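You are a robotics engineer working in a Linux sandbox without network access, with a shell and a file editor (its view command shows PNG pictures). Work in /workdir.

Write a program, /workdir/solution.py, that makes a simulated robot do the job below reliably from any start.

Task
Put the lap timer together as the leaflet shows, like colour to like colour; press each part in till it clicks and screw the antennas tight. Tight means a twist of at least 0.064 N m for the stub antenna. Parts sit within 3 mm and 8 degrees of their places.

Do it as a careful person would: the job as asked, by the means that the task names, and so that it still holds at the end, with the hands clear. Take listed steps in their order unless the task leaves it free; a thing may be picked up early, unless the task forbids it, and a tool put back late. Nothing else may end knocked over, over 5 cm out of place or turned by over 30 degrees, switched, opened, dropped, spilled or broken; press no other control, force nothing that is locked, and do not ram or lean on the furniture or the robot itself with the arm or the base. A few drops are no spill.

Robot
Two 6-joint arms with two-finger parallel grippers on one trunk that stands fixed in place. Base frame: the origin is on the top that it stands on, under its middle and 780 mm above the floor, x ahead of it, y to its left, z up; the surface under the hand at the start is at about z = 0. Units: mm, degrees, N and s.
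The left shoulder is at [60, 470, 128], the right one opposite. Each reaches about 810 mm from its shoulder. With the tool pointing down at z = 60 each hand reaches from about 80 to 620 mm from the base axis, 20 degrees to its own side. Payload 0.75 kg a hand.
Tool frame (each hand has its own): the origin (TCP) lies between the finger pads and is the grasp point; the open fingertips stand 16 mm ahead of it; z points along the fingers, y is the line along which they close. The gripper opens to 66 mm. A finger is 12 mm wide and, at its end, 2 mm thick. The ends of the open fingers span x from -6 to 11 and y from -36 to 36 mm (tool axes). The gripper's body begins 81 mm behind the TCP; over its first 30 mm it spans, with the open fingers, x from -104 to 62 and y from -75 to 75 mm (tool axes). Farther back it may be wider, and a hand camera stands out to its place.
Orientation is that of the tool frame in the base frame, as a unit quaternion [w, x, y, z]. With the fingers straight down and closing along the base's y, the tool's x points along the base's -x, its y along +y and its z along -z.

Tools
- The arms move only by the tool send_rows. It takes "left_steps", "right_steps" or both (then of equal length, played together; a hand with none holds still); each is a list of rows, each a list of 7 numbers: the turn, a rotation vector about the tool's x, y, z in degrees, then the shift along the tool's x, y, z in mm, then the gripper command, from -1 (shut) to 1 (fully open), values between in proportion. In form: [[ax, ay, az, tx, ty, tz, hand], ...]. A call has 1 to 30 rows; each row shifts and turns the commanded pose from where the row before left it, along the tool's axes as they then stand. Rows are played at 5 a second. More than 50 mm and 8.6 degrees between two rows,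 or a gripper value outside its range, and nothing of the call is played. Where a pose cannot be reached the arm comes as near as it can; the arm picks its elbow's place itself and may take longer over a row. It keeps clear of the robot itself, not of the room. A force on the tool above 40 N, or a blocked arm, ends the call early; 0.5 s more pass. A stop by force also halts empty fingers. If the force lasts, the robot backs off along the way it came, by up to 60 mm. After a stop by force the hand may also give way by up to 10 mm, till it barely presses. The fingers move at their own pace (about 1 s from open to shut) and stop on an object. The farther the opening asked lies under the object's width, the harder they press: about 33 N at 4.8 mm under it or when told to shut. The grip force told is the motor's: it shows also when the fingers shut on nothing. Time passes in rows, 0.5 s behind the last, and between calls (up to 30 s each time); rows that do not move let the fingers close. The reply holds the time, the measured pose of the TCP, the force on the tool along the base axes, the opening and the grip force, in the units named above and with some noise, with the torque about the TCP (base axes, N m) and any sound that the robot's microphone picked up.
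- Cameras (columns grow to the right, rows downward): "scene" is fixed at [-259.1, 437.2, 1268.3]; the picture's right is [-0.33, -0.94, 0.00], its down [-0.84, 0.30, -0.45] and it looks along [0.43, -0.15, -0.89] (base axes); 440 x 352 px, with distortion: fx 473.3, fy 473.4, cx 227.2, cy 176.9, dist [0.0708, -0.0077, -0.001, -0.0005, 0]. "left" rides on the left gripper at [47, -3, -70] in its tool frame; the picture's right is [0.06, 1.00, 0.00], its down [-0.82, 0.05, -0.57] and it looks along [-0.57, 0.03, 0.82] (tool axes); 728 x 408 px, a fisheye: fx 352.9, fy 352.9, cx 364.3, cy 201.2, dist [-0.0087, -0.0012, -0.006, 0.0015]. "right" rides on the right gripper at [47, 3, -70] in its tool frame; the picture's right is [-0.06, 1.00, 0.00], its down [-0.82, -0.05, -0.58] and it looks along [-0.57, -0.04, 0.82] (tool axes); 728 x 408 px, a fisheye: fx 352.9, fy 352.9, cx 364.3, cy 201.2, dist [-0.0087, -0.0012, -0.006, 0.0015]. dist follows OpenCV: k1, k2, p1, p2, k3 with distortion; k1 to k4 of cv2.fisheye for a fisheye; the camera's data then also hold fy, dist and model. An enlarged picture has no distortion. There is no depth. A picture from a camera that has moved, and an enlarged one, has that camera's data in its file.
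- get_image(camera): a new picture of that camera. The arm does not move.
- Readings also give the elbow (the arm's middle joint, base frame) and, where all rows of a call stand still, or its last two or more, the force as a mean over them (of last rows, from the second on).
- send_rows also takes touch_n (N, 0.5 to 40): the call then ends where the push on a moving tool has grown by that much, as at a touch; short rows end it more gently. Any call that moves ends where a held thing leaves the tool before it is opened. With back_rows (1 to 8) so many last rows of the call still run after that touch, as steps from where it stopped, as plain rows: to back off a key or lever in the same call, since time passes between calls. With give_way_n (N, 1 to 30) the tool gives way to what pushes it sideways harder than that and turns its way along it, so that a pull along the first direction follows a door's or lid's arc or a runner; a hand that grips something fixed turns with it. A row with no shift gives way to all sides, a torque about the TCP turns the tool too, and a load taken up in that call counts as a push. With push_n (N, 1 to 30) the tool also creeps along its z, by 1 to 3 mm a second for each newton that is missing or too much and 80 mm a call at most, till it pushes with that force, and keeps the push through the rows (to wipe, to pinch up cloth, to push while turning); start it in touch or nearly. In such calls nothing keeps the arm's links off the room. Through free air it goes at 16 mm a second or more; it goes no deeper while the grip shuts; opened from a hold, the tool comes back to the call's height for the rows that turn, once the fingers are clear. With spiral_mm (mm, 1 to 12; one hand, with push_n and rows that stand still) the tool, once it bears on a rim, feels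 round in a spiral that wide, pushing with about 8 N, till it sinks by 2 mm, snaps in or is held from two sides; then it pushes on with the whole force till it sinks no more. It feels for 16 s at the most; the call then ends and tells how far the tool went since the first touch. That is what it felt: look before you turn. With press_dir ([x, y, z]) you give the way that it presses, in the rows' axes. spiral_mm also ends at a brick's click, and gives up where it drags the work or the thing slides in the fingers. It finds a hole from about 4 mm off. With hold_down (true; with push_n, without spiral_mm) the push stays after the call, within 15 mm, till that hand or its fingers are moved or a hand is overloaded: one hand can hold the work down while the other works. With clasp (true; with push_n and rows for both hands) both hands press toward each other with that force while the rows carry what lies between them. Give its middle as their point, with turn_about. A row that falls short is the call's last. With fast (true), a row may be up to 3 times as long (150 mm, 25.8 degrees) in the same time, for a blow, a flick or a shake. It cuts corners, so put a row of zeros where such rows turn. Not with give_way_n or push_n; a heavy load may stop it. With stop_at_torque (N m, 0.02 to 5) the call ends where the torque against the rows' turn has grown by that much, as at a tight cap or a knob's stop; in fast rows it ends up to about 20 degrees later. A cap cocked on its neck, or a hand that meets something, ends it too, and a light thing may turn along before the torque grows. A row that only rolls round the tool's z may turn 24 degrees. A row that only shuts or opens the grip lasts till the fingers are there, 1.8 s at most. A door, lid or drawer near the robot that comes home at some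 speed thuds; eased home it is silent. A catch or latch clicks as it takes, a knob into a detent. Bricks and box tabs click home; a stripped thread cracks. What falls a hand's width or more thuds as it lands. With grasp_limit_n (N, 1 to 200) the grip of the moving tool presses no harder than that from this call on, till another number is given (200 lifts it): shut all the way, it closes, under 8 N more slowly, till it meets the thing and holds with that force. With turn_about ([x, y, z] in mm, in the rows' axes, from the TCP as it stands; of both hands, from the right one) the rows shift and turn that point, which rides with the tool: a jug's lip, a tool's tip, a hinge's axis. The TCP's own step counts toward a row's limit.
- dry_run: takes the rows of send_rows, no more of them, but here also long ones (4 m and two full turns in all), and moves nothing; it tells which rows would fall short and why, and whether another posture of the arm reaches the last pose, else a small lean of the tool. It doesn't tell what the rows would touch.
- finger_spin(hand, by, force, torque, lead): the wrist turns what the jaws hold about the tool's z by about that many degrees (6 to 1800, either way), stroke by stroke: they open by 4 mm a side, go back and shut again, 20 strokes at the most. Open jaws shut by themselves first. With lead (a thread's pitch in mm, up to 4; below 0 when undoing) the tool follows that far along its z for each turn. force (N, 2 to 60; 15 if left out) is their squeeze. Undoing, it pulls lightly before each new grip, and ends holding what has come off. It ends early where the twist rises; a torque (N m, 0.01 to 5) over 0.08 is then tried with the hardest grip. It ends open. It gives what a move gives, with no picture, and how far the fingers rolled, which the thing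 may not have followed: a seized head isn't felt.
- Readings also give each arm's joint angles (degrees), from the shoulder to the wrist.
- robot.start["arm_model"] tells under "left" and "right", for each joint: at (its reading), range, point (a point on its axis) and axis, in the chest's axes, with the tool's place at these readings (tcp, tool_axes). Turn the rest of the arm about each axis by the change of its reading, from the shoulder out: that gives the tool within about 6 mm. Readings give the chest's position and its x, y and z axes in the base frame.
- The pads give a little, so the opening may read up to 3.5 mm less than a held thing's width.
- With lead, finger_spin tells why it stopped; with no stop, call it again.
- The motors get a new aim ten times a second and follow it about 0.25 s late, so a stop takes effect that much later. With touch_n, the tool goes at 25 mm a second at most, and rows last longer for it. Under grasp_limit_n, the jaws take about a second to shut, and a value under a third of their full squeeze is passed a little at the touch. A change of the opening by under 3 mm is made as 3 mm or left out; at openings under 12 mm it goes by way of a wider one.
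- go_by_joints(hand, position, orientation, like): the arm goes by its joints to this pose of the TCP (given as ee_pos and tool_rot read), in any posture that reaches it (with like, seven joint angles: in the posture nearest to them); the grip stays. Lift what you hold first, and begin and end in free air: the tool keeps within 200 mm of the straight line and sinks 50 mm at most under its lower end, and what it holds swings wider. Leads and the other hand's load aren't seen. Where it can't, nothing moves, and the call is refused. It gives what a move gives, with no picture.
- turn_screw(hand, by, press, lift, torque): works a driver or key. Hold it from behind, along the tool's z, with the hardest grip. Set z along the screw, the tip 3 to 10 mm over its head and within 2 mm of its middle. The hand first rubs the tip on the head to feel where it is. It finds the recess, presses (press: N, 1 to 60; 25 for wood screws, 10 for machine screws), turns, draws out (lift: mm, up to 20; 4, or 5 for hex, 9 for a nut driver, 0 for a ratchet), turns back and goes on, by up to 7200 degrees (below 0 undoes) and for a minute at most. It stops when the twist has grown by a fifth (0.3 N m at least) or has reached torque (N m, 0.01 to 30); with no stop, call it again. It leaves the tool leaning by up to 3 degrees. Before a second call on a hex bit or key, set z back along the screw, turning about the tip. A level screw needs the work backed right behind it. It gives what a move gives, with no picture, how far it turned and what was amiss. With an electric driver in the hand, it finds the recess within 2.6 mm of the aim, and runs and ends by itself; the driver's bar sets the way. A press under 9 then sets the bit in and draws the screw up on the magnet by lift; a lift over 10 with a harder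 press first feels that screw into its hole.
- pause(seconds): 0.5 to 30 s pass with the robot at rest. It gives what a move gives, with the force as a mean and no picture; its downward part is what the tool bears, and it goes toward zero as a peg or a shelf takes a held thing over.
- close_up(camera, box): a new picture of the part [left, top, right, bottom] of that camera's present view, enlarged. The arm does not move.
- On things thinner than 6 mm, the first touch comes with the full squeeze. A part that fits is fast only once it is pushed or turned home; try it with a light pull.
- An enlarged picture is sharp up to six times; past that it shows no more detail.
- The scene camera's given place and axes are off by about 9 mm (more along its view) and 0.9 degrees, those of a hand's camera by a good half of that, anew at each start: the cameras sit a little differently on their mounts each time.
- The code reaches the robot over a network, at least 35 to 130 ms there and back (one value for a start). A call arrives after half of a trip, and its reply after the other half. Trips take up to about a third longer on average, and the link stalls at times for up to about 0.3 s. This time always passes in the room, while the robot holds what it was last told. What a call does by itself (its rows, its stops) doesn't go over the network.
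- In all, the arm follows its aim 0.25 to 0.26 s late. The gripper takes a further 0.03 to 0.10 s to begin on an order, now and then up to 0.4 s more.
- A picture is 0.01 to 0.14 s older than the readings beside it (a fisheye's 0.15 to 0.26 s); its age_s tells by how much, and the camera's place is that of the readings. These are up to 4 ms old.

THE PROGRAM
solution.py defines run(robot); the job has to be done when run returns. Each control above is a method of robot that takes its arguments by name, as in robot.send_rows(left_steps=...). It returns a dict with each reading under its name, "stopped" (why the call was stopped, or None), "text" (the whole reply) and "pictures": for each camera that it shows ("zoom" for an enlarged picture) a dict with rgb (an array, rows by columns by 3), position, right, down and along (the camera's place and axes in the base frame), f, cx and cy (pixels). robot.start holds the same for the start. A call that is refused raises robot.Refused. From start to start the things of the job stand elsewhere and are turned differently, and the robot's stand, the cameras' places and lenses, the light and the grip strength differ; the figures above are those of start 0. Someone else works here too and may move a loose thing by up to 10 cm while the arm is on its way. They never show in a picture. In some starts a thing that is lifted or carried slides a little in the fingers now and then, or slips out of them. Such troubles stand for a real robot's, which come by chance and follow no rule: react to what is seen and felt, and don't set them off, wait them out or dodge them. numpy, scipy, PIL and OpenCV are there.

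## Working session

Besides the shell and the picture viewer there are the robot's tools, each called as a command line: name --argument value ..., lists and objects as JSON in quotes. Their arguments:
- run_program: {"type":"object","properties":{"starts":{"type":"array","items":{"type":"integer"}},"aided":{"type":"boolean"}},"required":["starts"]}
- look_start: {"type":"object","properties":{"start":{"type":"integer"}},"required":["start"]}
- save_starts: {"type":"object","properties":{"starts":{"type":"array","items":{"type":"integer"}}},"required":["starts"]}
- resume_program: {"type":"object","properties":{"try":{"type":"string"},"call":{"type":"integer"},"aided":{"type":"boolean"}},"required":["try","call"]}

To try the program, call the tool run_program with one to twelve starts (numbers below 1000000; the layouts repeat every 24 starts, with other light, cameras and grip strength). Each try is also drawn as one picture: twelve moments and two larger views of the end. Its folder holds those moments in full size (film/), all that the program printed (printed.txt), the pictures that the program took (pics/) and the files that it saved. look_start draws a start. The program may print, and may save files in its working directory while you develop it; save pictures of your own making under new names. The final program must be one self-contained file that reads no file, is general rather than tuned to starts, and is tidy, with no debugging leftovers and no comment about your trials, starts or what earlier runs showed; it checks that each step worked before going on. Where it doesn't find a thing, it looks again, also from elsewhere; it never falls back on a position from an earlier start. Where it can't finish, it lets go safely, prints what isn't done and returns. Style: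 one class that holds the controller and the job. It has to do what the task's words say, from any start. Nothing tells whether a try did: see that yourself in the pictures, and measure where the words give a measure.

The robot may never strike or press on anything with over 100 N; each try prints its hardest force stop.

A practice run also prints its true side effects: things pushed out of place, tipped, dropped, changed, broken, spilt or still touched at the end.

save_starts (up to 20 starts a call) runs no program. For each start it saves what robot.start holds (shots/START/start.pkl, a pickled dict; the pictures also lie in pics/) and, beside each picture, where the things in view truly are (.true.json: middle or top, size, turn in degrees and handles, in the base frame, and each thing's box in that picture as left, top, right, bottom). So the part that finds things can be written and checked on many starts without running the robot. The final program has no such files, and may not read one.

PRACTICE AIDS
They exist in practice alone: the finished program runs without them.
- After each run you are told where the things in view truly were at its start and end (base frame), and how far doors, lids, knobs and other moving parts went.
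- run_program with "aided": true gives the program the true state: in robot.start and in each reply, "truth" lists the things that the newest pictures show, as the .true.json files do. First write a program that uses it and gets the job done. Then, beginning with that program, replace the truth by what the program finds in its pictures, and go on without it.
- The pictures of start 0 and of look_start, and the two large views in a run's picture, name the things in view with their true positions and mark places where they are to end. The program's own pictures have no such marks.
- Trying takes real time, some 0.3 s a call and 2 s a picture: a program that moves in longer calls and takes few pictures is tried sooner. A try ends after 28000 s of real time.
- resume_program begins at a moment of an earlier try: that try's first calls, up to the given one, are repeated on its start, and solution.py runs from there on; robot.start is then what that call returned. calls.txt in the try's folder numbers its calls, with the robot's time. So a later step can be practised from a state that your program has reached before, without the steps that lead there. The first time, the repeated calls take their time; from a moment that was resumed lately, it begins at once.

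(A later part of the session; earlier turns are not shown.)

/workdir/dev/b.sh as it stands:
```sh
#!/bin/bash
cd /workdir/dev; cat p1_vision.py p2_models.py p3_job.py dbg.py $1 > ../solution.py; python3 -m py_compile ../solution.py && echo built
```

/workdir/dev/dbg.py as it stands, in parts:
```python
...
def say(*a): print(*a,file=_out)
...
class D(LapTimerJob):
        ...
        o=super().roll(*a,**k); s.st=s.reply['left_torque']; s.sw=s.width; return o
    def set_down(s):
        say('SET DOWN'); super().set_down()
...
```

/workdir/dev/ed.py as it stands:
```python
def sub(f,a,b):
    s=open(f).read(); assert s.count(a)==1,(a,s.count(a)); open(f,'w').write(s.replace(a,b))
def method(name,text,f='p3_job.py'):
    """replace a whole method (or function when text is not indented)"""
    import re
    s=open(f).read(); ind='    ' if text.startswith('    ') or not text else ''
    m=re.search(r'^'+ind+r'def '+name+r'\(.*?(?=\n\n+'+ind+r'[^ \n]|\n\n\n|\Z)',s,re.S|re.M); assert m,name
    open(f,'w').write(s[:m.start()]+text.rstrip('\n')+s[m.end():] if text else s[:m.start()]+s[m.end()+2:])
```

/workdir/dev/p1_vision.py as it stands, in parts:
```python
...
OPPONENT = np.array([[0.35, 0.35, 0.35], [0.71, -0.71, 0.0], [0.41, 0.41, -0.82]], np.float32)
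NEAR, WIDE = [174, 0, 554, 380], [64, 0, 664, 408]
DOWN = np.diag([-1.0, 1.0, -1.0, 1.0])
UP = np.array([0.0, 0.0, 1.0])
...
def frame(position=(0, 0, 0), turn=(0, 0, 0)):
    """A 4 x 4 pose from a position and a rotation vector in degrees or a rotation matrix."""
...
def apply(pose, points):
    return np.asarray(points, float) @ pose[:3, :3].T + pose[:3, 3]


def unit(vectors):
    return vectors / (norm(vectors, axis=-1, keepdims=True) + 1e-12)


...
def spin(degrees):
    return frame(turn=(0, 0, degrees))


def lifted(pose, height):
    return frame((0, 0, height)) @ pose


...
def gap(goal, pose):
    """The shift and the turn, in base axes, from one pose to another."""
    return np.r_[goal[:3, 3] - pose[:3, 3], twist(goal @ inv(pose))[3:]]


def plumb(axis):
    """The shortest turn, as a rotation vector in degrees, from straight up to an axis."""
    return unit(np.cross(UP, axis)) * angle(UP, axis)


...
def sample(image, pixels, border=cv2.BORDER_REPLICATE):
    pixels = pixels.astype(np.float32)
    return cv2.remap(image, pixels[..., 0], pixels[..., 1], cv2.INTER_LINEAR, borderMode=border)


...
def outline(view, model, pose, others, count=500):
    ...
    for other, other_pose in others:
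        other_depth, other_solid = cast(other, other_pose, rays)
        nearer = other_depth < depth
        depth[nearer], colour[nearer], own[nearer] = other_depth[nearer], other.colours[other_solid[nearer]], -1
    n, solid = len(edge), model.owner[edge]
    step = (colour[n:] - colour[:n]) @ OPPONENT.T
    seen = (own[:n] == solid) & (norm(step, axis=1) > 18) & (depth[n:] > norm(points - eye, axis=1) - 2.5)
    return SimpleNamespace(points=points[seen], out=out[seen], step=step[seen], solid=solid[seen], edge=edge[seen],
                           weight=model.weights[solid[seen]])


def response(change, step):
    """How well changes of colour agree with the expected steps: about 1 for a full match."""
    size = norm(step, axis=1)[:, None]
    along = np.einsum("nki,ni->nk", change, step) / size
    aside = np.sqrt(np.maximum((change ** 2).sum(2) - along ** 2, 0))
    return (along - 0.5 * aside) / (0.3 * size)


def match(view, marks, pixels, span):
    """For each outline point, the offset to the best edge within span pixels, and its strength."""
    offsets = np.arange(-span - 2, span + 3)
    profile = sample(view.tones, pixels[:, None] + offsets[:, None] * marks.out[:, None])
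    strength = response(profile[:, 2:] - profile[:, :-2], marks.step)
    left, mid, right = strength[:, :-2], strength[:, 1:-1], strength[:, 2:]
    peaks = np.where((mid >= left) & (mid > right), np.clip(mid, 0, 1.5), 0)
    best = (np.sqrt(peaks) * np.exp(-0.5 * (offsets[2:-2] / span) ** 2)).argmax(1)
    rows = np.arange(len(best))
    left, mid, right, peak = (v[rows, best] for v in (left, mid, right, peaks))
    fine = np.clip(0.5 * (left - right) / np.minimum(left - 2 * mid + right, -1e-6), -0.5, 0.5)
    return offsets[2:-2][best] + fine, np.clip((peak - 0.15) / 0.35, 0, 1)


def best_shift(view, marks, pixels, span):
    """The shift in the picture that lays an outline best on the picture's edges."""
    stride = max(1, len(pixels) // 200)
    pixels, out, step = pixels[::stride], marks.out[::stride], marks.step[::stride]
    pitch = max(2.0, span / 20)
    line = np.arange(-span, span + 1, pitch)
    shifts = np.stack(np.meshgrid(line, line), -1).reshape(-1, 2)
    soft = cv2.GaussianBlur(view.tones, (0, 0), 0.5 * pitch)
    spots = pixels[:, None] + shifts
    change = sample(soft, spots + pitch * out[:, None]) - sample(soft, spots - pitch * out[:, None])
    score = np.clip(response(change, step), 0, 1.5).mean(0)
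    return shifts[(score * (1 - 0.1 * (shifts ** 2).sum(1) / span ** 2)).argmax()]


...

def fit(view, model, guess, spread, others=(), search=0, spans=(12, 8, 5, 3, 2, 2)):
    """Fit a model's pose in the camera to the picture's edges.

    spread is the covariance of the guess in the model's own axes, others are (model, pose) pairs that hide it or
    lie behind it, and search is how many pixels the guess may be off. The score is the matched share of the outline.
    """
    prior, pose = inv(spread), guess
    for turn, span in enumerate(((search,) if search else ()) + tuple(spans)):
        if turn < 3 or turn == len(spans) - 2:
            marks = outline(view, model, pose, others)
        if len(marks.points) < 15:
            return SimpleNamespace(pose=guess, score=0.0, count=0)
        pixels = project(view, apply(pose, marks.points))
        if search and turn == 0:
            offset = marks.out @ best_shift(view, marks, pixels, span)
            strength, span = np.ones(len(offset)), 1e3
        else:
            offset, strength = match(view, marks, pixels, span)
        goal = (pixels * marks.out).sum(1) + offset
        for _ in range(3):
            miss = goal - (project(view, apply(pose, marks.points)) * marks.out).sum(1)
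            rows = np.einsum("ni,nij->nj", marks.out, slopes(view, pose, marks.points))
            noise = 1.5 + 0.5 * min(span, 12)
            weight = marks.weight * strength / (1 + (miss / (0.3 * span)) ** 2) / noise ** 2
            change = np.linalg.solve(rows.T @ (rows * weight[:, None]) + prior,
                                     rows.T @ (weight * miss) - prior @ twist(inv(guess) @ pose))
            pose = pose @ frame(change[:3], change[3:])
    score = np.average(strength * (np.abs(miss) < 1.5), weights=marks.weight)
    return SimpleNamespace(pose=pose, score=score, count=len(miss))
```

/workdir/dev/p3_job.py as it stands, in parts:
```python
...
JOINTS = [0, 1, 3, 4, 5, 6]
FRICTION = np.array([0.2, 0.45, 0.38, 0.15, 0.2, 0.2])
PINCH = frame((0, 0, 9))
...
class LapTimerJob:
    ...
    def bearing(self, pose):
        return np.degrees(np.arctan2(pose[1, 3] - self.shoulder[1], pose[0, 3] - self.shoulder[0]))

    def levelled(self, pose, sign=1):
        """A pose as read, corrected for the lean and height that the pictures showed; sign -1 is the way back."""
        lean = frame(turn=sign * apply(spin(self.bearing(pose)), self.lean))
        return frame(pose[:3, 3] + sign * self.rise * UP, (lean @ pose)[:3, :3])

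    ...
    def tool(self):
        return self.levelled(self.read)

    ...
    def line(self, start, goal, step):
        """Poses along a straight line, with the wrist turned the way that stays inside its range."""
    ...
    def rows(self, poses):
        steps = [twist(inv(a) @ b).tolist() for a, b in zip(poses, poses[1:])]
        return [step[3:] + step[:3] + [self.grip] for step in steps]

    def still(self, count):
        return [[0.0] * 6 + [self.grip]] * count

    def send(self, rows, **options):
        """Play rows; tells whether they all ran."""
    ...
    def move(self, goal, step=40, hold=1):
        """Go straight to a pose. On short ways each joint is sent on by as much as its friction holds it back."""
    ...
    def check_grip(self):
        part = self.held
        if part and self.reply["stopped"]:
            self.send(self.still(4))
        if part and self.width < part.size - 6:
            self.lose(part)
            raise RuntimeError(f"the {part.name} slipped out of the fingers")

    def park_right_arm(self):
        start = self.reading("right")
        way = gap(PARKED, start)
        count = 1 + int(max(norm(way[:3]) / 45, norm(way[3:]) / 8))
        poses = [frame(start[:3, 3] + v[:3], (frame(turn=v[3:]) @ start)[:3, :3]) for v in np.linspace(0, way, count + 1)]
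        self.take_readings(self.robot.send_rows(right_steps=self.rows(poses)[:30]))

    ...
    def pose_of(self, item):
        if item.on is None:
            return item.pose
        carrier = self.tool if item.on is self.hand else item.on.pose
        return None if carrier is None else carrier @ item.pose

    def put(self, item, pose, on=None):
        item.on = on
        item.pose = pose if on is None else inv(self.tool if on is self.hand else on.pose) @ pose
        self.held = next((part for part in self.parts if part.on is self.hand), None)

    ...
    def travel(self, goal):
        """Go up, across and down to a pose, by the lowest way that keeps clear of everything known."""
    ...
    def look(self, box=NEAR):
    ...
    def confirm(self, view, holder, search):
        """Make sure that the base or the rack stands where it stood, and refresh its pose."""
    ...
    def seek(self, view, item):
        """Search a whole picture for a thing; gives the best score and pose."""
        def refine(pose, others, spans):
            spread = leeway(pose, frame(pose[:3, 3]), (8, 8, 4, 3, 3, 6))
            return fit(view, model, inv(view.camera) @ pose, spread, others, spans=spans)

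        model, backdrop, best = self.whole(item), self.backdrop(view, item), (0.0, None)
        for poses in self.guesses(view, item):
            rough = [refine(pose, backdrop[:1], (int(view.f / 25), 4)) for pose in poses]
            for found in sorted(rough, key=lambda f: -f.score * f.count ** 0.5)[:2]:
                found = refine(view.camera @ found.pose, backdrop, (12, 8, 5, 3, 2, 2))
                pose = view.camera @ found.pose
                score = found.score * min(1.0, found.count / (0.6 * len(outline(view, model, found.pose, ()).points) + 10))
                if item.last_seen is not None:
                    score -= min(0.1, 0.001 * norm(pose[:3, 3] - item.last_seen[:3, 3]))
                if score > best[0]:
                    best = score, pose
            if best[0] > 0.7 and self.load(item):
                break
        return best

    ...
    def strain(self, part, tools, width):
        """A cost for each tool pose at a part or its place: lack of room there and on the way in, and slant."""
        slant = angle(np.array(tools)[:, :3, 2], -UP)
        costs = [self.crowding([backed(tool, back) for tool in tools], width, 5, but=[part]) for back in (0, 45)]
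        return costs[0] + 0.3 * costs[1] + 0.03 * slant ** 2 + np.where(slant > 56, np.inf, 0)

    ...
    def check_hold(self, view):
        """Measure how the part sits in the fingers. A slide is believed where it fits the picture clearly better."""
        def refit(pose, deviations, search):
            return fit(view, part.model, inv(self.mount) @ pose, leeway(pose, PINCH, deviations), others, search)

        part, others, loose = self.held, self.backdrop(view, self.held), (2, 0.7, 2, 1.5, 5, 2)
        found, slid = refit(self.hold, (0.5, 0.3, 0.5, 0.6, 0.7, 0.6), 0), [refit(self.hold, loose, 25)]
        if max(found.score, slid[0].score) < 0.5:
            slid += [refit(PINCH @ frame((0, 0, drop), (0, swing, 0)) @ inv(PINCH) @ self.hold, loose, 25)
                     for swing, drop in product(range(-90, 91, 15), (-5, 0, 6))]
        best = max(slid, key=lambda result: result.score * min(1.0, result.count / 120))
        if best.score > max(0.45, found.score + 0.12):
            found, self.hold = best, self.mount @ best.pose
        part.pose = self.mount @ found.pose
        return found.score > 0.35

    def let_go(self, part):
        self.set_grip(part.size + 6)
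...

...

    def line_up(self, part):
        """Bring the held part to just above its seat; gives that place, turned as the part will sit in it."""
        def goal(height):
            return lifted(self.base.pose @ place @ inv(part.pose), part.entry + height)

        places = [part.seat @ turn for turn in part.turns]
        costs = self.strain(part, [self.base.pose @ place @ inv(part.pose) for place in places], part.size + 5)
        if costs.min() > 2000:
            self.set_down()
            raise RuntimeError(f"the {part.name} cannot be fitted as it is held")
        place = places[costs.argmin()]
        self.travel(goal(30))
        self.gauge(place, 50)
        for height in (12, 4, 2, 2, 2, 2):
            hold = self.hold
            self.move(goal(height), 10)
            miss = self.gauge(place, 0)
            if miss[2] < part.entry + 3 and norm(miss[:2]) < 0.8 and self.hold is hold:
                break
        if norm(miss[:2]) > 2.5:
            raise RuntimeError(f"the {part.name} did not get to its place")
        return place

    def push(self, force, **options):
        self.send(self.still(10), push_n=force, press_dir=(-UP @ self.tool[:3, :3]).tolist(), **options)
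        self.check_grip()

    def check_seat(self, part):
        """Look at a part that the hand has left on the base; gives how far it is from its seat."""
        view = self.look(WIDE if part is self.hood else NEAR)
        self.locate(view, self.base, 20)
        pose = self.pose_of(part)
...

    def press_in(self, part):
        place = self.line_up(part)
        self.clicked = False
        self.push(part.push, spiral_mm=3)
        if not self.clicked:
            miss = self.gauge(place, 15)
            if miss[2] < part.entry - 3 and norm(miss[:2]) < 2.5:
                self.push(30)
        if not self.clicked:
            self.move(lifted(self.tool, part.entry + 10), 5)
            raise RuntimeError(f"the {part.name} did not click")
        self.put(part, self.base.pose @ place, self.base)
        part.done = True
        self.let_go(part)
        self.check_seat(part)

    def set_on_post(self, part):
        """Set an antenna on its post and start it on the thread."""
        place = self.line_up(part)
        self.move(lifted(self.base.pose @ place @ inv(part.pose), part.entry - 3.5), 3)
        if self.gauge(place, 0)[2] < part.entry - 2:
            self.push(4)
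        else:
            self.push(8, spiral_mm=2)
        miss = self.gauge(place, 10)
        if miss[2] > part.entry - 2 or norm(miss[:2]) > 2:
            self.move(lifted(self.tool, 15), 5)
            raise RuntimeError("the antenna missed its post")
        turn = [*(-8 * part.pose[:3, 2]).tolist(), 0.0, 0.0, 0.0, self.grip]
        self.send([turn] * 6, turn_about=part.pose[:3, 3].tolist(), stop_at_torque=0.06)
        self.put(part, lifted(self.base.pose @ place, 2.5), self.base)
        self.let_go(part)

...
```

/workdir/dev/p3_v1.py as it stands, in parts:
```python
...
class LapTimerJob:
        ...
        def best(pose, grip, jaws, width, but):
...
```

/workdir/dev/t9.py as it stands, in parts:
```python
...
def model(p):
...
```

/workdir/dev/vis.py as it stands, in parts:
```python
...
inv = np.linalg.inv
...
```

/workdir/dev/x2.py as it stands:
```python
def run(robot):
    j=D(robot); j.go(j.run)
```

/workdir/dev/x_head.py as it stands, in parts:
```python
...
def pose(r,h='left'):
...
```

```bash
cd /workdir/dev; python3 - <<'E'
from ed import *
f='p1_vision.py'
sub(f,'''                           weight=model.weights[solid[seen]])''','''                           weight=model.weights[solid[seen]], light=(colour[n:] + colour[:n])[seen] @ OPPONENT[0] / 2)''')
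sub(f,"return (along - 0.5 * aside) / (0.3 * size)","return (along - 0.5 * aside) / (0.45 * size)")
sub(f,'''    offsets = np.arange(-span - 2, span + 3)
    profile = sample(view.tones, pixels[:, None] + offsets[:, None] * marks.out[:, None])
    strength = response(profile[:, 2:] - profile[:, :-2], marks.step)
''','''    offsets = np.arange(-span - 3, span + 4)
    profile = sample(view.tones, pixels[:, None] + offsets[:, None] * marks.out[:, None])
    shade = np.clip(marks.light / (profile[..., 0].mean(1) + 1), 1, 2)
    strength = shade[:, None] * response(profile[:, 4:] - profile[:, :-4], marks.step)
''')
sub(f,"(offsets[2:-2] / span)","(offsets[3:-3] / span)")
sub(f,"return offsets[2:-2][best]","return offsets[3:-3][best]")
sub(f,"score = np.clip(response(change, step), 0, 1.5).mean(0)","score = np.clip(response(change, step), 0, 1).mean(0)")
sub(f,"spans=(12, 8, 5, 3, 2, 2)","spans=(12, 8, 5, 3, 3, 3)")
sub(f,"    score = np.average(strength * (np.abs(miss) < 1.5), weights=marks.weight)\n","    close = np.abs(miss) < 1 + 0.2 * view.f / apply(pose, marks.points)[:, 2]\n    score = np.average(strength * close, weights=marks.weight)\n")
f='p3_job.py'
sub(f,"(12, 8, 5, 3, 2, 2))","(12, 8, 5, 3, 3, 3))")
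sub(f,'''        if max(found.score, slid[0].score) < 0.5:''','''        if max(found.score, slid[0].score) < 0.5:''')
sub(f,'''        best = max(slid, key=lambda result: result.score * min(1.0, result.count / 120))
        if best.score > max(0.45, found.score + 0.12):''','''        best = max(slid, key=lambda result: result.score * result.count)
        if best.score > 0.5 and best.score * best.count > 1.3 * found.score * found.count:''')
method('move','''    def move(self, goal, step=40, hold=1, touching=False):
        """Go straight to a pose. On short ways each joint is first sent on by as much as friction holds it back."""
        start, goal, jacobian = self.read, self.levelled(goal, -1), self.jacobian()
        turns, lead = np.linalg.solve(jacobian, gap(goal, start)), np.zeros(6)
        short = np.abs(turns).max() < 8
        if short:
            way = np.clip(turns * np.maximum(norm(jacobian[:3], axis=0), 0.6) / 0.8, -1, 1)
            lead = np.abs(way) * (np.sign(way) * FRICTION - self.slack)
        begin, end = (shifted(pose, jacobian @ lead) for pose in (start, goal))
        ran = self.send(self.rows([start, *self.line(begin, end, step)][not short:]) + self.still(hold))
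        self.check_grip()
        if not ran:
            raise RuntimeError(f"the arm was stopped: {self.reply['stopped']}")
        self.slack = self.slack + lead + np.linalg.solve(self.jacobian(), gap(goal, self.read))
        if not touching:
            self.slack = np.clip(self.slack, -FRICTION, FRICTION)
''')
sub('p1_vision.py','''def plumb(axis):''','''def shifted(pose, change):
    """A pose after a shift and a turn about its own origin, both in base axes."""
    return frame(pose[:3, 3] + change[:3], (frame(turn=change[3:]) @ pose)[:3, :3])


def plumb(axis):''')
sub(f,"poses = [frame(start[:3, 3] + v[:3], (frame(turn=v[3:]) @ start)[:3, :3]) for v in np.linspace(0, way, count + 1)]","poses = [shifted(start, change) for change in np.linspace(0, way, count + 1)]")
sub(f,"FRICTION = np.array([0.2, 0.45, 0.38, 0.15, 0.2, 0.2])","FRICTION = np.array([0.16, 0.45, 0.3, 0.12, 0.18, 0.1])")
method('line_up','''    def line_up(self, part):
        """Bring the held part over its seat; gives that place, turned as the part will sit in it."""
        places = [part.seat @ turn for turn in part.turns]
        costs = self.strain(part, [self.over(place, 0) for place in places], part.size + 5)
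        if costs.min() > 2000:
            self.set_down()
            raise RuntimeError(f"the {part.name} cannot be fitted as it is held")
        place = places[costs.argmin()]
        self.travel(self.over(place, 30))
        self.gauge(place, 50)
        for height in (12, 5):
            self.move(self.over(place, height), 10)
            self.gauge(place, 0)
        return place

    def enter(self, part, place):
        """Lower the held part lightly into the mouth of its seat; where it lands on the rim, lift it and aim anew."""
        for x, y in AIMS:
            aim = frame((x, y, 0)) @ place
            for _ in range(6):
                self.move(self.over(aim, 1.5), 5)
                miss = self.offset(aim)
                if norm(miss[:2]) < 0.45 and abs(miss[2] - 1.5) < 1:
                    break
            self.move(self.over(aim, -3), 1.5, touching=True)
            miss = self.gauge(place, 0)
            if miss[2] < -1.7 and norm(miss[:2]) < 2:
                return
        self.move(lifted(self.tool, 15), 5)
        raise RuntimeError(f"the {part.name} did not go into its place")
''')
method('gauge','''    def over(self, place, height):
        """The tool's pose that holds the part at a height over the mouth of its place on the base."""
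        return lifted(self.base.pose @ place @ inv(self.held.pose), self.held.entry + height)

    def offset(self, place):
        return self.pose_of(self.held)[:3, 3] - (self.base.pose @ place)[:3, 3] - self.held.entry * UP

    def gauge(self, place, search):
        """Look at the held part and the base together; gives the part's offset from the mouth of its place."""
        part = self.held
        view = self.look(WIDE if part is self.hood else NEAR)
        self.confirm(view, self.base, search)
        if not self.check_hold(view):
            self.set_down()
            raise RuntimeError(f"the {part.name} has shifted in the fingers")
        return self.offset(place)
''')
method('push','''    def push(self, force):
        """Press downward. The soft arm yields outward under load, so the press is aimed a little inward."""
        way = unit(-UP - 0.3 * apply(spin(self.bearing(self.read)), (1, 0, 0)))
        self.send(self.still(12), push_n=force, press_dir=(way @ self.tool[:3, :3]).tolist())
        self.slack[:] = 0
        self.check_grip()
''')
method('press_in','''    def press_in(self, part):
        place = self.line_up(part)
        self.clicked = False
        self.enter(part, place)
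        for force in (part.push, 30):
            if not self.clicked:
                self.push(force)
        if not self.clicked:
            self.move(lifted(self.tool, part.entry + 10), 5)
            raise RuntimeError(f"the {part.name} did not click")
        self.put(part, self.base.pose @ place, self.base)
        part.done = True
        self.let_go(part)
        self.check_seat(part)
''')
method('set_on_post','''    def set_on_post(self, part):
        """Set an antenna on its post and start it on the thread."""
        place = self.line_up(part)
        self.enter(part, place)
        self.push(4)
        turn = [*(-8 * part.pose[:3, 2]).tolist(), 0.0, 0.0, 0.0, self.grip]
        self.send([turn] * 6, turn_about=part.pose[:3, 3].tolist(), stop_at_torque=0.06)
        self.put(part, lifted(self.base.pose @ place, 2.5), self.base)
        self.let_go(part)
''')
sub(f,"PINCH =","AIMS = ((0, 0), (0, 0), (0.6, 0), (-0.6, 0), (0, 0.6), (0, -0.6), (1.2, 0), (-1.2, 0))\nPINCH =")
sub('dbg.py','''    def set_down(s):''','''    def move(s,g,*a,**k):
        if k.get('touching'): say('      peck from',s.offset(s.held.seat),'#%d'%s.robot.n)
        return super().move(g,*a,**k)
    def set_down(s):''')
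E
./b.sh x2.py; python3 t5.py 22 0 12 2>&1 | tail -40 | cut -c1-200
```

```text
built
22 t 11 [-6.3  1.9 10. ] base 0.77(1s) rack 0.78(6s) beeper 0.35(0s) beeper 0.99(0s) beeper 1.00(0s) beeper 0.97(0s) cell 0.90(0s) cell 0.85(0s) cell 0.95(0s) cell 0.00(0s) cell 0.90(0s) cell 0.00(0s)
   base [342, 292, 0, 0] rack [341, 82, 0, -3] [(340, 85, 10, -2)] hood [321, 524, -7, 92] [(325, 532, 32, -89)] room [[350, 634, 0, 91], [495, 360, 0, 0]] [(595, 366, 133, -1)]
   beeper [566, 80, 0, 0] [(564, 86, 11, 71)] cells [199, 108, 6, 168] [331, 404, 7, 56] [(335, 413, 9, 57), (199, 109, 9, 169)]
0 t 14 [ 0.7  3.9 -0.6] base 0.78(1s) rack 0.69(8s) beeper 0.31(0s) beeper 1.00(0s) beeper 0.96(0s) beeper 0.10(0s) cell 0.87(0s) cell 0.82(0s) cell 0.85(0s) cell 0.89(0s) cell 0.42(0s) cell 0.81(0s) 
   base [301, 296, 0, -1] rack [288, 75, 0, -2] [(286, 69, 10, -1)] hood [316, 590, 0, 88] [(314, 584, 32, 90)] room [[350, 646, 0, 89], [415, 184, 0, 0]] []
   beeper [145, 8, -1, 0] [(148, -3, 11, 111)] cells [348, 160, 18, -159] [166, 183, 9, -28] [(345, 155, 22, -159), (166, 174, 9, -27)]
12 t 19 [-3.7  2.7  1. ] base 0.76(3s) rack 0.70(13s) beeper 0.27(0s) beeper 1.00(0s) beeper 1.00(0s) beeper 1.00(0s) cell 0.80(0s) cell 0.91(0s) cell 0.83(0s) cell 0.00(0s) cell 0.00(0s) cell 0.00(0s
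   base [294, 287, 0, 4] rack [269, 87, 0, -4] [] hood [228, 494, 0, 177] [(234, 498, 32, -6)] room [[350, 649, 0, 94], [430, 344, 0, 10]] []
   beeper [493, 71, 0, 0] [(493, 49, 11, -103)] cells [290, 135, 24, -4] [299, -32, 7, 15] [(288, 123, 22, -7), (291, -35, 18, 7)]
```

run_program --starts '[3,22]'

```text
start 3: the program ran to its end; ended at 649 s after 547 calls; force stops 12, the hardest at 55 N; side effects: none; picture: runs/023_start3/film.png
truly, at the start (base frame, mm): red receiver card middle [193.0, 42.0, 24.0], turned -90.0 degrees; yellow receiver card middle [193.0, 134.0, 24.0], turned -90.0 degrees; green receiver card middle [193.0, -4.0, 24.0], turned -90.0 degrees; blue receiver card middle [193.0, 88.0, 24.0], turned -90.0 degrees; processor card middle [238.0, 107.0, 24.0], turned -90.0 degrees; round beeper middle [173.0, 225.0, 11.0], turned -142.0 degrees; purple cell middle [436.0, 25.0, 9.0], turned 46.0 degrees; purple cell middle [149.0, 311.0, 9.0], turned -76.0 degrees; timer hood middle [327.0, 485.0, 32.0], turned -167.0 degrees; stub antenna middle [353.0, 134.0, 39.0], turned -90.0 degrees; stub antenna middle [353.0, 88.0, 39.0], turned -90.0 degrees; stub antenna middle [353.0, 42.0, 39.0], turned -90.0 degrees; stub antenna middle [353.0, -4.0, 39.0], turned -90.0 degrees; timer parts rack middle [272.0, 65.0, 10.0], turned -90.0 degrees; timer base middle [297.0, 290.0, 18.0], turned -90.0 degrees; flight battery middle [367.0, -250.0, 19.0], turned -90.0 degrees
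truly, at the end (base frame, mm): red receiver card middle [315.0, 347.0, 31.0], turned -90.0 degrees; yellow receiver card middle [315.0, 309.0, 32.0], turned -90.0 degrees; green receiver card middle [315.0, 271.0, 32.0], turned -90.0 degrees; blue receiver card middle [315.0, 233.0, 32.0], turned -90.0 degrees; processor card middle [281.0, 317.0, 32.0], turned -90.0 degrees; round beeper middle [283.0, 239.0, 23.0], turned -123.0 degrees; purple cell middle [245.0, 329.0, 23.0], turned -90.0 degrees; purple cell middle [409.0, 54.0, 9.0], turned 2.0 degrees; timer hood middle [327.0, 485.0, 32.0], turned -167.0 degrees; stub antenna middle [353.0, 135.0, 39.0], turned -90.0 degrees; stub antenna middle [353.0, 89.0, 39.0], turned -90.0 degrees; stub antenna middle [353.0, 43.0, 39.0], turned -90.0 degrees; stub antenna middle [352.0, -3.0, 39.0], turned -90.0 degrees; spare motor middle [312.0, -453.0, 20.0], turned -35.0 degrees; timer leaflet middle [560.0, 374.0, 133.0], turned -94.0 degrees; spare motor middle [305.0, -497.0, 20.0], turned -110.0 degrees
Trouble: the hand did not get to the green card.
Trouble: the hand did not get to the green card.
Trouble: the base is not where it was.
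Trouble: the cell did not click.
Trouble: the cell did not click.
Trouble: the cell did not click.
Trouble: the cell did not click.
Trouble: the cell did not click.
Trouble: the cell did not click.
Not fitted: cell, hood, antenna, antenna, antenna, antenna.

start 22: the program ran to its end; ended at 472 s after 404 calls; force stops 0; side effects: none; picture: runs/023_start22/film.png
truly, at the start (base frame, mm): red receiver card middle [261.0, 65.0, 24.0], turned -92.0 degrees; yellow receiver card middle [264.0, 157.0, 24.0], turned -92.0 degrees; green receiver card middle [259.0, 19.0, 24.0], turned -92.0 degrees; blue receiver card middle [263.0, 111.0, 24.0], turned -92.0 degrees; processor card middle [309.0, 128.0, 24.0], turned -92.0 degrees; round beeper middle [564.0, 86.0, 11.0], turned -19.0 degrees; purple cell middle [335.0, 413.0, 9.0], turned -33.0 degrees; purple cell middle [199.0, 109.0, 9.0], turned 79.0 degrees; timer hood middle [325.0, 532.0, 32.0], turned -179.0 degrees; stub antenna middle [424.0, 150.0, 39.0], turned -92.0 degrees; stub antenna middle [422.0, 104.0, 39.0], turned -92.0 degrees; stub antenna middle [420.0, 58.0, 39.0], turned -92.0 degrees; stub antenna middle [418.0, 12.0, 39.0], turned -92.0 degrees; timer parts rack middle [340.0, 85.0, 10.0], turned -92.0 degrees; timer base middle [347.0, 290.0, 18.0], turned -90.0 degrees; timer leaflet middle [595.0, 366.0, 133.0], turned -91.0 degrees
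truly, at the end (base frame, mm): red receiver card middle [364.0, 347.0, 31.0], turned -90.0 degrees; yellow receiver card middle [364.0, 310.0, 32.0], turned -90.0 degrees; green receiver card middle [364.0, 272.0, 32.0], turned -91.0 degrees; blue receiver card middle [365.0, 233.0, 32.0], turned -91.0 degrees; processor card middle [330.0, 317.0, 31.0], turned -90.0 degrees; round beeper middle [220.0, 265.0, 11.0], turned 79.0 degrees; purple cell middle [335.0, 413.0, 9.0], turned -33.0 degrees; purple cell middle [199.0, 109.0, 9.0], turned 79.0 degrees; timer hood middle [325.0, 532.0, 32.0], turned -179.0 degrees; stub antenna middle [425.0, 151.0, 39.0], turned -93.0 degrees; stub antenna middle [422.0, 105.0, 39.0], turned -93.0 degrees; stub antenna middle [420.0, 60.0, 39.0], turned -93.0 degrees; stub antenna middle [417.0, 14.0, 39.0], turned -93.0 degrees; spare motor middle [361.0, -453.0, 20.0], turned -35.0 degrees; spare motor middle [355.0, -497.0, 20.0], turned -110.0 degrees; spare arm middle [289.0, -505.0, 5.0], turned -90.0 degrees
Trouble: the yellow card did not go into its place.
Trouble: the hand did not get to the beeper.
Trouble: the base is not where it was.
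Trouble: the beeper has shifted in the fingers.
Trouble: the beeper was not found.
Trouble: the beeper is not where it was.
Trouble: the beeper is not where it was.
Not fitted: beeper, cell, cell, hood, antenna, antenna, antenna, antenna.
```

```bash
cd /workdir/runs; cat > ../dev/brief.sh <<'E'
#!/bin/bash
# brief.sh DIR: one line per part
awk '/^=====/{printf "\n%s %s %s %s:",$2,$3,$4,$5} /peck from/{gsub(/.*from/,""); gsub(/#.*/,""); gsub(/ +/," "); printf " P%s",$0; pk=1; next} pk&&/held/{h=$2; gsub(/.*miss/,""); gsub(/ +/," "); printf "->%s(%s)",$0,h; pk=0} /SLID/{printf " SLID"} /snap/{printf " snap"} /FAILED/{printf " F"} /    seat/{gsub(/ +/," "); printf "%s",$0} /TROUBLE/{printf " %s",$0} /stroke/{n=$0; sub(/.*\) /,"",n); sub(/ w .*/,"",n); sub(/ False/,"",n); sub(/ True/,"T",n); printf " %s",n} /SET DOWN/{printf " SETDOWN"} /Traceback/{printf " CRASH"} /limit|blocked|leant|left the tool|slip|thud|crack/{printf " [%s]",substr($0,4,90)}' $1/dbg.txt; echo
E
chmod +x ../dev/brief.sh; for d in 023*; do ../dev/brief.sh $d; done
```

```text
 F
red card #10 p5: P [0.7 0.3 2.1] -> [ 2. -0.1 1.1](0.70) P [-2.6 -0.3 1.4] -> [-0.7 0. -2.7](0.70) snap seat 1.00 252 [18.3 57. 11.8 -0.1 -0. -0. ] off 0.5
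yellow card #53 p16: P [-0.7 0.1 0.3] -> [-0.5 -0.2 -0.8](0.70) P [-0.4 -0.2 0.9] -> [-0.4 -0.1 -1.4](0.71) P [ 0. -0.5 1.4] -> [-0.2 -0.1 0. ](0.74) P [-0.3 -0.2 1.7] -> [-0.5 -0.1 -0.6](0.74) P [-0.3 0.3 1.6] -> [-0.4 -0.1 -0.6](0.73) P [-0.2 -0.4 1.2] -> [-0.3 -0.2 -0.5](0.72) P [ 0.3 -0.4 3.6] -> [-0.1 -0.1 -1. ](0.72) P [-1.2 0. 1.8] -> [-0.4 -0.1 -1.6](0.70) TROUBLE the yellow card did not go into its place
yellow card #133 p32: P [-0.4 -0.1 0.5] -> [-0.3 -0.1 -2.6](0.73) snap seat 1.00 252 [18.3 19. 12.1 -0.1 2. -0. ] off 0.8
green card #148 p37: F P [-0.2 -0.3 1.5] -> [ 2.3 -1.1 0.2](0.80) P [-0.2 0. 2.1] -> [-0.2 -0.1 -1.2](0.78) P [ 0.1 -0. 2.3] -> [-0.2 -0. -0.8](0.77) P [-0.5 -0.4 2.3] -> [ 0.5 -0.9 1. ](0.79) P [0.1 0.3 2.2] -> [ 1.6 -1.5 0.4](0.81) P [ 0.1 -0.3 0.3] -> [-0.1 -0.1 -1.5](0.78) P [ 0.4 -0.8 1.4] -> [-0.2 -0. -2.1](0.77) snap seat 0.81 260 [ 18.6 -19.2 11.6 -1.4 1.3 0.4] off 0.3
blue card #222 p53: P [ 0.3 -0. 1.2] -> [-0.1 0.2 -2.2](0.82) snap seat 0.94 260 [ 18.6 -57.1 11.4 -0.7 -0.1 -0.3] off 0.2
processor #253 p63 : P [0. 0.7 0.7] -> [ 0. -0. -1.8](0.71) snap seat 0.78 447 [-14.6 27. 12.4 -0.3 -0.7 -0.1] off 1.0
beeper #288 p73 : TROUBLE the hand did not get to the beeper
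beeper #305 p79 : F F TROUBLE the base is not where it was
beeper #326 p86 : F F SETDOWN TROUBLE the beeper has shifted in the fingers
beeper #342 p89 : F F F F TROUBLE the beeper was not found
beeper #367 p99 : F F F F F TROUBLE the beeper is not where it was
beeper #396 p110 : TROUBLE the beeper is not where it was
 F
red card #10 p5: P [-0.4 0.5 1.8] -> [ 0. 0.2 -2.1](0.81) snap seat 1.00 242 [18.5 57. 11.8 -0.5 0.1 0.7] off 0.5
yellow card #41 p13: P [-0.5 -0.1 1.4] -> [-0.4 -0.1 -1.3](0.72) P [-0.2 0.2 1.8] -> [-0.5 -0.2 -1.2](0.72) P [ 0.6 -0. 1.2] -> [ 0.2 -0.1 -1.6](0.65) P [-0. 0.1 1.5] -> [-0.3 0.2 -2. ](0.64) snap seat 1.00 239 [18.4 19. 11.8 -0.2 1.9 0.4] off 0.5
green card #99 p26: TROUBLE the hand did not get to the green card
green card #112 p31: F F F TROUBLE the hand did not get to the green card
green card #124 p36: P [ 0. -0.1 0.9] -> [ 0.4 0.1 -2.9](0.90) snap seat 0.81 212 [ 18.8 -19. 11.8 -0.9 -1.5 0.5] off 0.6
blue card #152 p44: P [ 0. -0.4 1.4] -> [ 0.1 -0. -1.6](0.78) P [ 0.5 -0.4 1.5] -> [ 0.2 -0.1 -1.2](0.76) P [0.1 0.2 1.2] -> [ 2.4 -0.4 0.6](0.71) P [ 0.8 -0.7 1.1] -> [ 2.8 -2.8 0.8](0.69) P [ 0.3 -0.2 1.5] -> [ 0.2 -0.1 -1.4](0.77) P [-0.8 0.3 1. ] -> [ 0.7 -0.2 -0.9](0.66) P [ 0.1 -0.1 1.7] -> [ 0.8 -0.1 -2.5](0.66) snap seat 0.96 246 [ 18.7 -57. 11.6 -1.7 1.1 0.1] off 0.4
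processor #232 p60 : P [ 0.9 -0.1 1.9] -> [ 0.4 -1.9 -0.1](0.75) P [ 0.2 -0.4 1.6] -> [ 0. -0. -2.1](0.71) snap seat 0.81 397 [-14.6 27. 12.7 -1.3 -0.9 0.1] off 1.3
beeper #270 p69 : F F TROUBLE the base is not where it was
beeper #291 p77 : F SLID P [ 0.4 -0.2 2.2] -> [ 0.2 0.2 -2.7](0.97) snap seat 1.00 32 [-13.5 -51.1 10.6 0.7 0.7 15. ] off 0.4
cell #314 p83 : F F F P [ 0.9 -0.4 1.6]  F-> [ 1.3 -0.5 -3.2](0.73) snap [! call 349 ['heard: snap', 'stopped in row 7: the force on the tool passed its limit at 46] seat 0.98 292 [-51.6 39.7 24.2 2.9 -0.8 0.1] off 1.0
cell #354 p94 : P [-0.5 -1.3 1.7] -> [ 0.5 -0.4 -1.5](0.75) P [-0.4 -0.1 1.9] -> [ 1.9 -1.3 -1.6](0.74) P [ 0.9 -0.3 1.9] -> [ 2.3 -0.2 -1.5](0.72) P [-1.2 0. 1.6] -> [ 1.2 -0.3 -1.6](0.72) P [0. 2.2 0.7] -> [ 1.5 1.7 -1.4](0.60) P [ 0.1 -1. 1.8] -> [ 1.8 -0.3 -1.7](0.67) [! call 416 ['stopped in row 3: the force on the tool passed its limit at 47 N (the reading] TROUBLE the cell did not click
cell #418 p108 : SLID P [ 0.3 -0.1 0.5] -> [ 1.5 0.5 -3.5](0.65) [! call 431 ['stopped in row 5: the force on the tool passed its limit at 48 N (the reading] [! call 433 ['stopped in row 4: the force on the tool passed its limit at 55 N (the reading] TROUBLE the cell did not click
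cell #435 p112 : P [-0.2 0.8 1.8] -> [ 1.1 0.3 -2.2](0.60) [! call 451 ['stopped in row 5: the force on the tool passed its limit at 48 N (the reading] [! call 453 ['stopped in row 4: the force on the tool passed its limit at 53 N (the reading] TROUBLE the cell did not click
cell #455 p116 : P [-0.4 -0.1 1.2] -> [ 1.6 -0.5 -0.9](0.68) P [0.1 0. 1.9] -> [ 1.4 -0.3 -2.5](0.70) [! call 474 ['stopped in row 5: the force on the tool passed its limit at 50 N (the reading] [! call 476 ['stopped in row 4: the force on the tool passed its limit at 46 N (the reading] TROUBLE the cell did not click
cell #478 p121 : P [-0.3 -0. 0.6] -> [ 1.1 0.3 -4.2](0.70) [! call 490 ['stopped in row 4: the force on the tool passed its limit at 47 N (the reading] [! call 492 ['stopped in row 4: the force on the tool passed its limit at 46 N (the reading] TROUBLE the cell did not click
cell #494 p125 : P [-0.1 -0.3 2. ] -> [ 1.9 -0.8 -1. ](0.69) P [-0.2 -0. 1.1] -> [ 2.1 -0.2 -1.7](0.68) P [-0.3 0.6 0.8] -> [ 2.7 -0.4 -3.4](0.58) P [-0.2 -0.4 1.7] -> [ 0.5 0.7 -2.3](0.60) [! call 534 ['stopped in row 5: the force on the tool passed its limit at 49 N (the reading] [! call 536 ['stopped in row 4: the force on the tool passed its limit at 51 N (the reading] TROUBLE the cell did not click SETDOWN
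```

```bash
cd /workdir/runs; awk '/===== green card #99/,/===== green card #124/' 023_start3/dbg.txt | cut -c1-140; awk '/===== beeper #270/,/===== cell #314/' 023_start3/dbg.txt | cut -c1-140 | head -40; awk '/===== beeper #288/,/===== beeper #342/' 023_start22/dbg.txt | cut -c1-140
```

```text
===== green card #99 p26
   grip cost 19 tool [195.8  -1.6  47.6   0.1  12.   -0.8] open 42 0.1s
   travelled 4s #101 t 129.9 tool [207.2  -3.1  99.8   0.2  11.5  -0.7] F [-2.0, 3.2, 1.4] T [0.22, 0.03, -0.06] w 41.6 elb 267.9
    p26 rack 0.71 341 [275.2  66.7  -0.9] lean [-0.3 -1.3] rise -2.0 
    p26 sight 1.00 184 [-79.  -69.    4.7  -0.    0.   -0.1]
    p27 rack 0.71 366 [275.   66.6  -0.8] lean [-0.3 -1.6] rise -1.5 
    p27 sight 0.94 240 [-79.  -69.1   4.8  -0.1   0.1  -0. ]
    p28 rack 0.84 454 [274.8  66.6  -0.9] lean [ 0.8 -1.7] rise -1.4 
    p28 sight 0.89 324 [-78.4 -69.1   4.5  -0.   -0.7  -0.3]
    p29 rack 0.90 468 [274.5  67.1  -0.9] lean [ 0.8 -1.6] rise -0.7 
    p29 sight 0.89 324 [-78.2 -69.1   4.3  -0.1  -0.8  -0.1]
    p30 rack 0.91 464 [274.7  66.7  -0.9] lean [ 0.9 -1.6] rise -1.7 
    p30 sight 0.90 333 [-78.2 -69.1   4.4  -0.1  -0.9   0.2]
TROUBLE the hand did not get to the green card
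===== green card #112 p31
   grip cost 19 tool [195.5  -1.2  47.4  17.4   0.  178.5] open 42 0.1s
   travelled 5s #113 t 144.1 tool [207.4  -1.  103.5  19.1   0.7 178.8] F [0.4, -0.6, -4.3] T [-0.16, -0.11, 0.04] w 41.6 elb 269.9
    p31 rack 0.83 387 [278.8  63.7  -2.5] lean [ 0.4 -1.4] rise -0.6 
    p31 sight 0.82 244 [-77.8 -69.2   5.3  -0.2  -0.7   0.5]
    p32 rack 0.83 425 [277.8  65.7  -1.2] lean [ 0.5 -1.2] rise -1.0 
    p32 sight 0.84 286 [-77.9 -69.2   5.5  -0.1  -0.4   0.4]
    p33 rack 0.58 389 [277.8  65.7  -1.2] lean [ 0.5 -1.2] rise -1.0 FAILED
    p33 seek rack 0.58 [277.4  65.3  -0.7  -0.2   0.7  -1.4] 2s
    p33 rack 0.58 389 [277.5  65.5  -1.3] lean [ 0.8 -1.2] rise -1.2 
    p33 sight 0.56 411 [-77.8 -69.1   5.5  -0.1  -0.4   0.2]
    p34 rack 0.58 384 [277.5  65.5  -1.3] lean [ 0.8 -1.2] rise -1.2 FAILED
    p34 seek rack 0.58 [277.2  65.6  -0.4  -0.2   0.1  -1.1] 2s
    p34 rack 0.58 384 [277.4  65.5  -1.3] lean [ 0.8 -1.2] rise -1.1 
    p34 sight 0.56 414 [-77.8 -69.1   5.4  -0.1  -0.5   0.2]
    p35 rack 0.58 385 [277.4  65.5  -1.3] lean [ 0.8 -1.2] rise -1.1 FAILED
    p35 seek rack 0.58 [277.6  65.2   0.1   0.1   0.1  -1.5] 1s
    p35 rack 0.58 385 [277.3  65.4  -1.3] lean [ 0.8 -1.2] rise -1.1 
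    p35 sight 0.56 416 [-77.8 -69.1   5.3  -0.1  -0.8   0.1]
TROUBLE the hand did not get to the green card
===== green card #124 p36
===== beeper #270 p69
   grip cost 2 tool [173.6 230.9  26.5   0.1   0.3 -60.1] open 42 0.4s
   travelled 5s #272 t 330.9 tool [174.8 230.7 111.3   0.6  -0.2 -60. ] F [-1.5, 4.1, -1.8] T [-0.13, -0.13, -0.02] w 41.6 elb 473.1
    p69 seek beeper 0.90 [176.4 228.5  -1.    0.3   0.6  -1. ] 0s
   grip cost 2 tool [177.1 227.5  25.   -0.    0.7 -61. ] open 42 0.4s
   travelled 2s #274 t 332.5 tool [177.5 226.6  81.4   0.1   0.9 -61.1] F [0.3, 0.0, 2.8] T [0.17, 0.02, 0.0] w 41.6 elb 452.8
    p70 sight 0.93 145 [177.  226.8  -7.2  -1.   -0.4  -1.6]
    p71 sight 0.94 201 [176.1 228.5  -1.2   0.2  -0.3  -2.6]
    p72 sight 0.90 237 [175.9 228.7  -0.9   0.1  -0.7  -4.9]
    p73 sight 0.93 236 [176.  228.6  -0.8  -0.2  -0.6  -7.9]
    p74 sight 0.95 233 [175.8 228.3  -0.3  -0.9  -0.5 -13.1]
   grip #285 t 341.1 tool [174.7 227.   24.8   0.2  -0.4 -68.1] F [0.47, -0.94, -1.04] T [-0.04, 0.05, 0.04] w 20.4 elb 422.1
   travelled 4s #288 t 344.9 tool [281.8 239.3  77.9  -0.6   1.2 -46.2] F [-3.1, 4.5, -1.8] T [-0.09, -0.12, -0.05] w 20.4 elb 423.1
    p75 base 0.67 249 [305.  293.8   0.5] lean [-0.3 -1. ] rise -1.4 
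       held 0.98 1.00 [ -0.6  -0.  -25.2  -0.4  -0.7  60. ] miss [-10.   -3.   32.8]
    p76 base 0.19 218 [305.  293.8   0.5] lean [-0.3 -1. ] rise -1.4 FAILED
    p76 seek base 0.28 [294.6 293.8   1.2   1.3  -2.3   0.4] 3s
    p76 base 0.19 218 [305.  293.8   0.5] lean [-0.3 -1. ] rise -1.4 FAILED
TROUBLE the base is not where it was
===== beeper #291 p77
   travelled 10s #293 t 352.8 tool [304.9 294.5 201.2  -0.4   0.  -34.9] F [1.3, -0.1, -3.0] T [-0.01, -0.17, 0.0] w 20.4 elb 465.9
    p77 seek base 0.76 [298.2 292.6   0.9   0.7   0.2  -0.6] 1s
    p77 base 0.74 466 [298.8 291.   -0.7] lean [-0.8 -1.6] rise -1.7 
    p77 rack 0.50 210 [273.7  67.6  -1. ] lean [-0.8 -1.6] rise -1.7 FAILED
   travelled 6s #296 t 356.7 tool [284.8 240.1  74.6   1.1   0.9 -45.5] F [0.4, 0.1, 3.8] T [0.17, 0.11, 0.0] w 20.4 elb 420.1
    p78 base 0.68 254 [299.2 292.6  -0.8] lean [-0.3 -0.9] rise -0.8 
       held 0.97 0.99 [ -0.7   0.  -26.   -0.4  -0.7  60. ] miss [-0.1 -0.4 30.1]
    p79 base 0.64 226 [299.3 292.7  -0.9] lean [-0.3 -0.9] rise -0.4 
       held 0.71 0.99 SLID [  0.1  -0.  -26.9  -0.7  -1.4  60.1] miss [ 0.1 -0.1 10.1]
    p80 base 0.66 222 [298.9 292.5  -0.7] lean [-0.4 -1. ] rise -0.0 
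       held 0.98 0.97 [  0.2   0.1 -27.1  -0.7  -1.5  60.1] miss [ 0.  -0.2  3.1]
      peck from [ 0.4 -0.2  2.2] #307
    p81 base 0.67 213 [299.2 292.   -0.9] lean [-0.4 -1. ] rise -0.3 
       held 0.97 0.97 [  0.1  -0.  -26.9  -0.7  -1.5  60.1] miss [ 0.2  0.2 -2.7]
   before #309 t 368.7 tool [285.4 241.1  43.5   0.5   1.2 -45.8] F [-0.2, 0.2, 3.3] T [0.07, 0.2, 0.05] w 20.4 elb 406.9
   ! call 310 ['heard: snap']
   pushed #310 t 371.9 tool [284.5 240.8  38.2   0.1   0.2 -45.8] F [-1.86, 2.0, 21.48] T [0.12, 0.24, 0.05] w 20.4 elb 406.9
    p82 base 0.68 258 [299.  292.7  -0.8] lean [-0.3 -1. ] rise -0.8 
    seat 1.00 32 [-13.5 -51.1  10.6   0.7   0.7  15. ] off 0.4
===== cell #314 p83
===== beeper #288 p73
   grip cost 308 tool [554.1  86.9  25.6   3.  -24.   14.6] open 42 0.4s
   travelled 7s #291 t 331.7 tool [522.3  75.3 107.9   3.  -24.7  14.4] F [2.6, -3.0, 3.1] T [0.16, 0.15, 0.06] w 41.7 elb 282.9
    p73 seek beeper 0.99 [560.4  86.6  -4.6   0.8  -0.3   2.7] 0s
   grip cost 297 tool [557.2  85.3  20.9   4.4 -24.2  17.3] open 42 0.4s
   travelled 4s #294 t 334.4 tool [538.6  80.4  60.7   5.1 -23.8  17.4] F [10.0, -10.5, 1.2] T [0.23, 0.13, 0.04] w 41.7 elb 274.9
    p74 sight 1.00 175 [561.4  86.8  -4.1   1.   -1.2   6. ]
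    p75 sight 1.00 201 [562.3  87.   -4.2   1.1  -2.    8.5]
    p76 sight 0.96 262 [562.7  86.8  -4.4   1.3  -2.    8.9]
    p77 sight 0.97 250 [562.7  86.5  -4.3   1.3  -2.2   9.5]
    p78 sight 0.96 258 [562.8  86.6  -4.6   1.3  -2.1  10. ]
TROUBLE the hand did not get to the beeper
===== beeper #305 p79
   grip cost 287 tool [559.   84.6  20.8   6.3 -25.9  24.4] open 42 0.4s
   travelled 4s #308 t 346.4 tool [523.4  66.2  92.8   6.5 -25.8  24.2] F [14.6, -15.6, 0.9] T [0.07, 0.23, 0.03] w 41.7 elb 261.1
    p79 seek beeper 1.00 [561.9  86.1  -5.2   0.6  -0.8  -4.9] 0s
   grip cost 322 tool [ 557.    83.7   19.4   33.6    7.7 -151.7] open 42 0.4s
   travelled 8s #311 t 353.5 tool [ 537.8   75.2   70.3   33.8    7.3 -151.7] F [0.5, -1.4, 1.7] T [0.13, 0.06, 0.05] w 41.7 elb 267.0
    p80 sight 0.97 153 [562.1  84.6  -4.8   0.2  -1.8  -5.1]
    p81 sight 0.98 191 [562.2  84.9  -4.6   0.2  -1.7  -4.8]
    p82 sight 1.00 245 [561.7  84.9  -4.    0.1  -0.1  -4.3]
    p83 sight 1.00 244 [561.8  84.4  -3.7   0.1   0.8  -4.5]
    p84 sight 1.00 243 [561.9  84.3  -3.7   0.1   1.5  -4.5]
   grip #322 t 362.3 tool [ 559.4   84.6   21.7   31.     7.4 -151.6] F [-11.82, 11.16, -0.23] T [-0.04, -0.21, -0.07] w 20.4 elb 267.8
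   ! call 324 ['left hand out of reach, approached as far as the arm can: row 1 (row 1: the arm is stretched; short by 13.0 mm and 0.0 degre
   travelled 6s #325 t 367.4 tool [ 333.6  231.2   74.9   25.9   15.9 -115.2] F [4.0, -5.8, -1.6] T [-0.19, -0.15, -0.08] w 20.4 elb 374.1
    p85 base 0.28 278 [344.4 286.9   2.8] lean [3.7 2.1] rise -1.3 FAILED
    p85 seek base 0.49 [331.7 292.3  -4.1   1.   -1.8   1.6] 5s
    p85 base 0.28 278 [344.4 286.9   2.8] lean [3.7 2.1] rise -1.3 FAILED
TROUBLE the base is not where it was
===== beeper #326 p86
   travelled 14s #328 t 377.0 tool [342.7 288.3 201.6  -0.8  -0.4 -35. ] F [0.8, -0.5, -4.2] T [0.19, 0.16, -0.04] w 20.4 elb 454.1
    p86 seek base 0.74 [342.1 284.1   0.9   0.4   0.4   1.6] 1s
    p86 base 0.72 463 [343.6 283.1   1.5] lean [3.1 0.9] rise -1.2 
    p86 rack 0.69 197 [337.4  83.1  -2. ] lean [3.3 0.9] rise -1.3 
   travelled 9s #331 t 382.2 tool [ 333.1  227.8   75.3   25.9   16.1 -116.2] F [1.0, -0.5, 3.3] T [0.17, 0.03, 0.09] w 20.4 elb 372.0
    p87 base 0.44 278 [343.6 283.1   1.5] lean [3.7 2.1] rise -1.3 FAILED
    p87 seek base 0.60 [334.7 289.2  -5.6   0.1   1.    2.2] 5s
    p87 base 0.44 278 [335.1 289.4   1.9] lean [4.2 2.5] rise 1.6 
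       held 0.92 1.00 [  5.7  -0.2 -24.  -32.1  -8.7 147. ] miss [11.1 -6.7 34.6]
    p88 base 0.65 213 [335.9 289.6   2.3] lean [4.4 2.3] rise 3.6 
       held 0.00 0.00 multi 0.51 FAILED
SET DOWN
   travelled 12s #337 t 396.4 tool [230.4 260.3  50.3  -0.7  -0.5   0.1] F [1.6, -1.2, 2.4] T [0.15, 0.18, -0.05] w 20.4 elb 451.1
   ! call 338 ["stopped in row 6: the force on the tool changed by as much as was asked; the commanded pose now lies on the row's line, as f
TROUBLE the beeper has shifted in the fingers
===== beeper #342 p89
```

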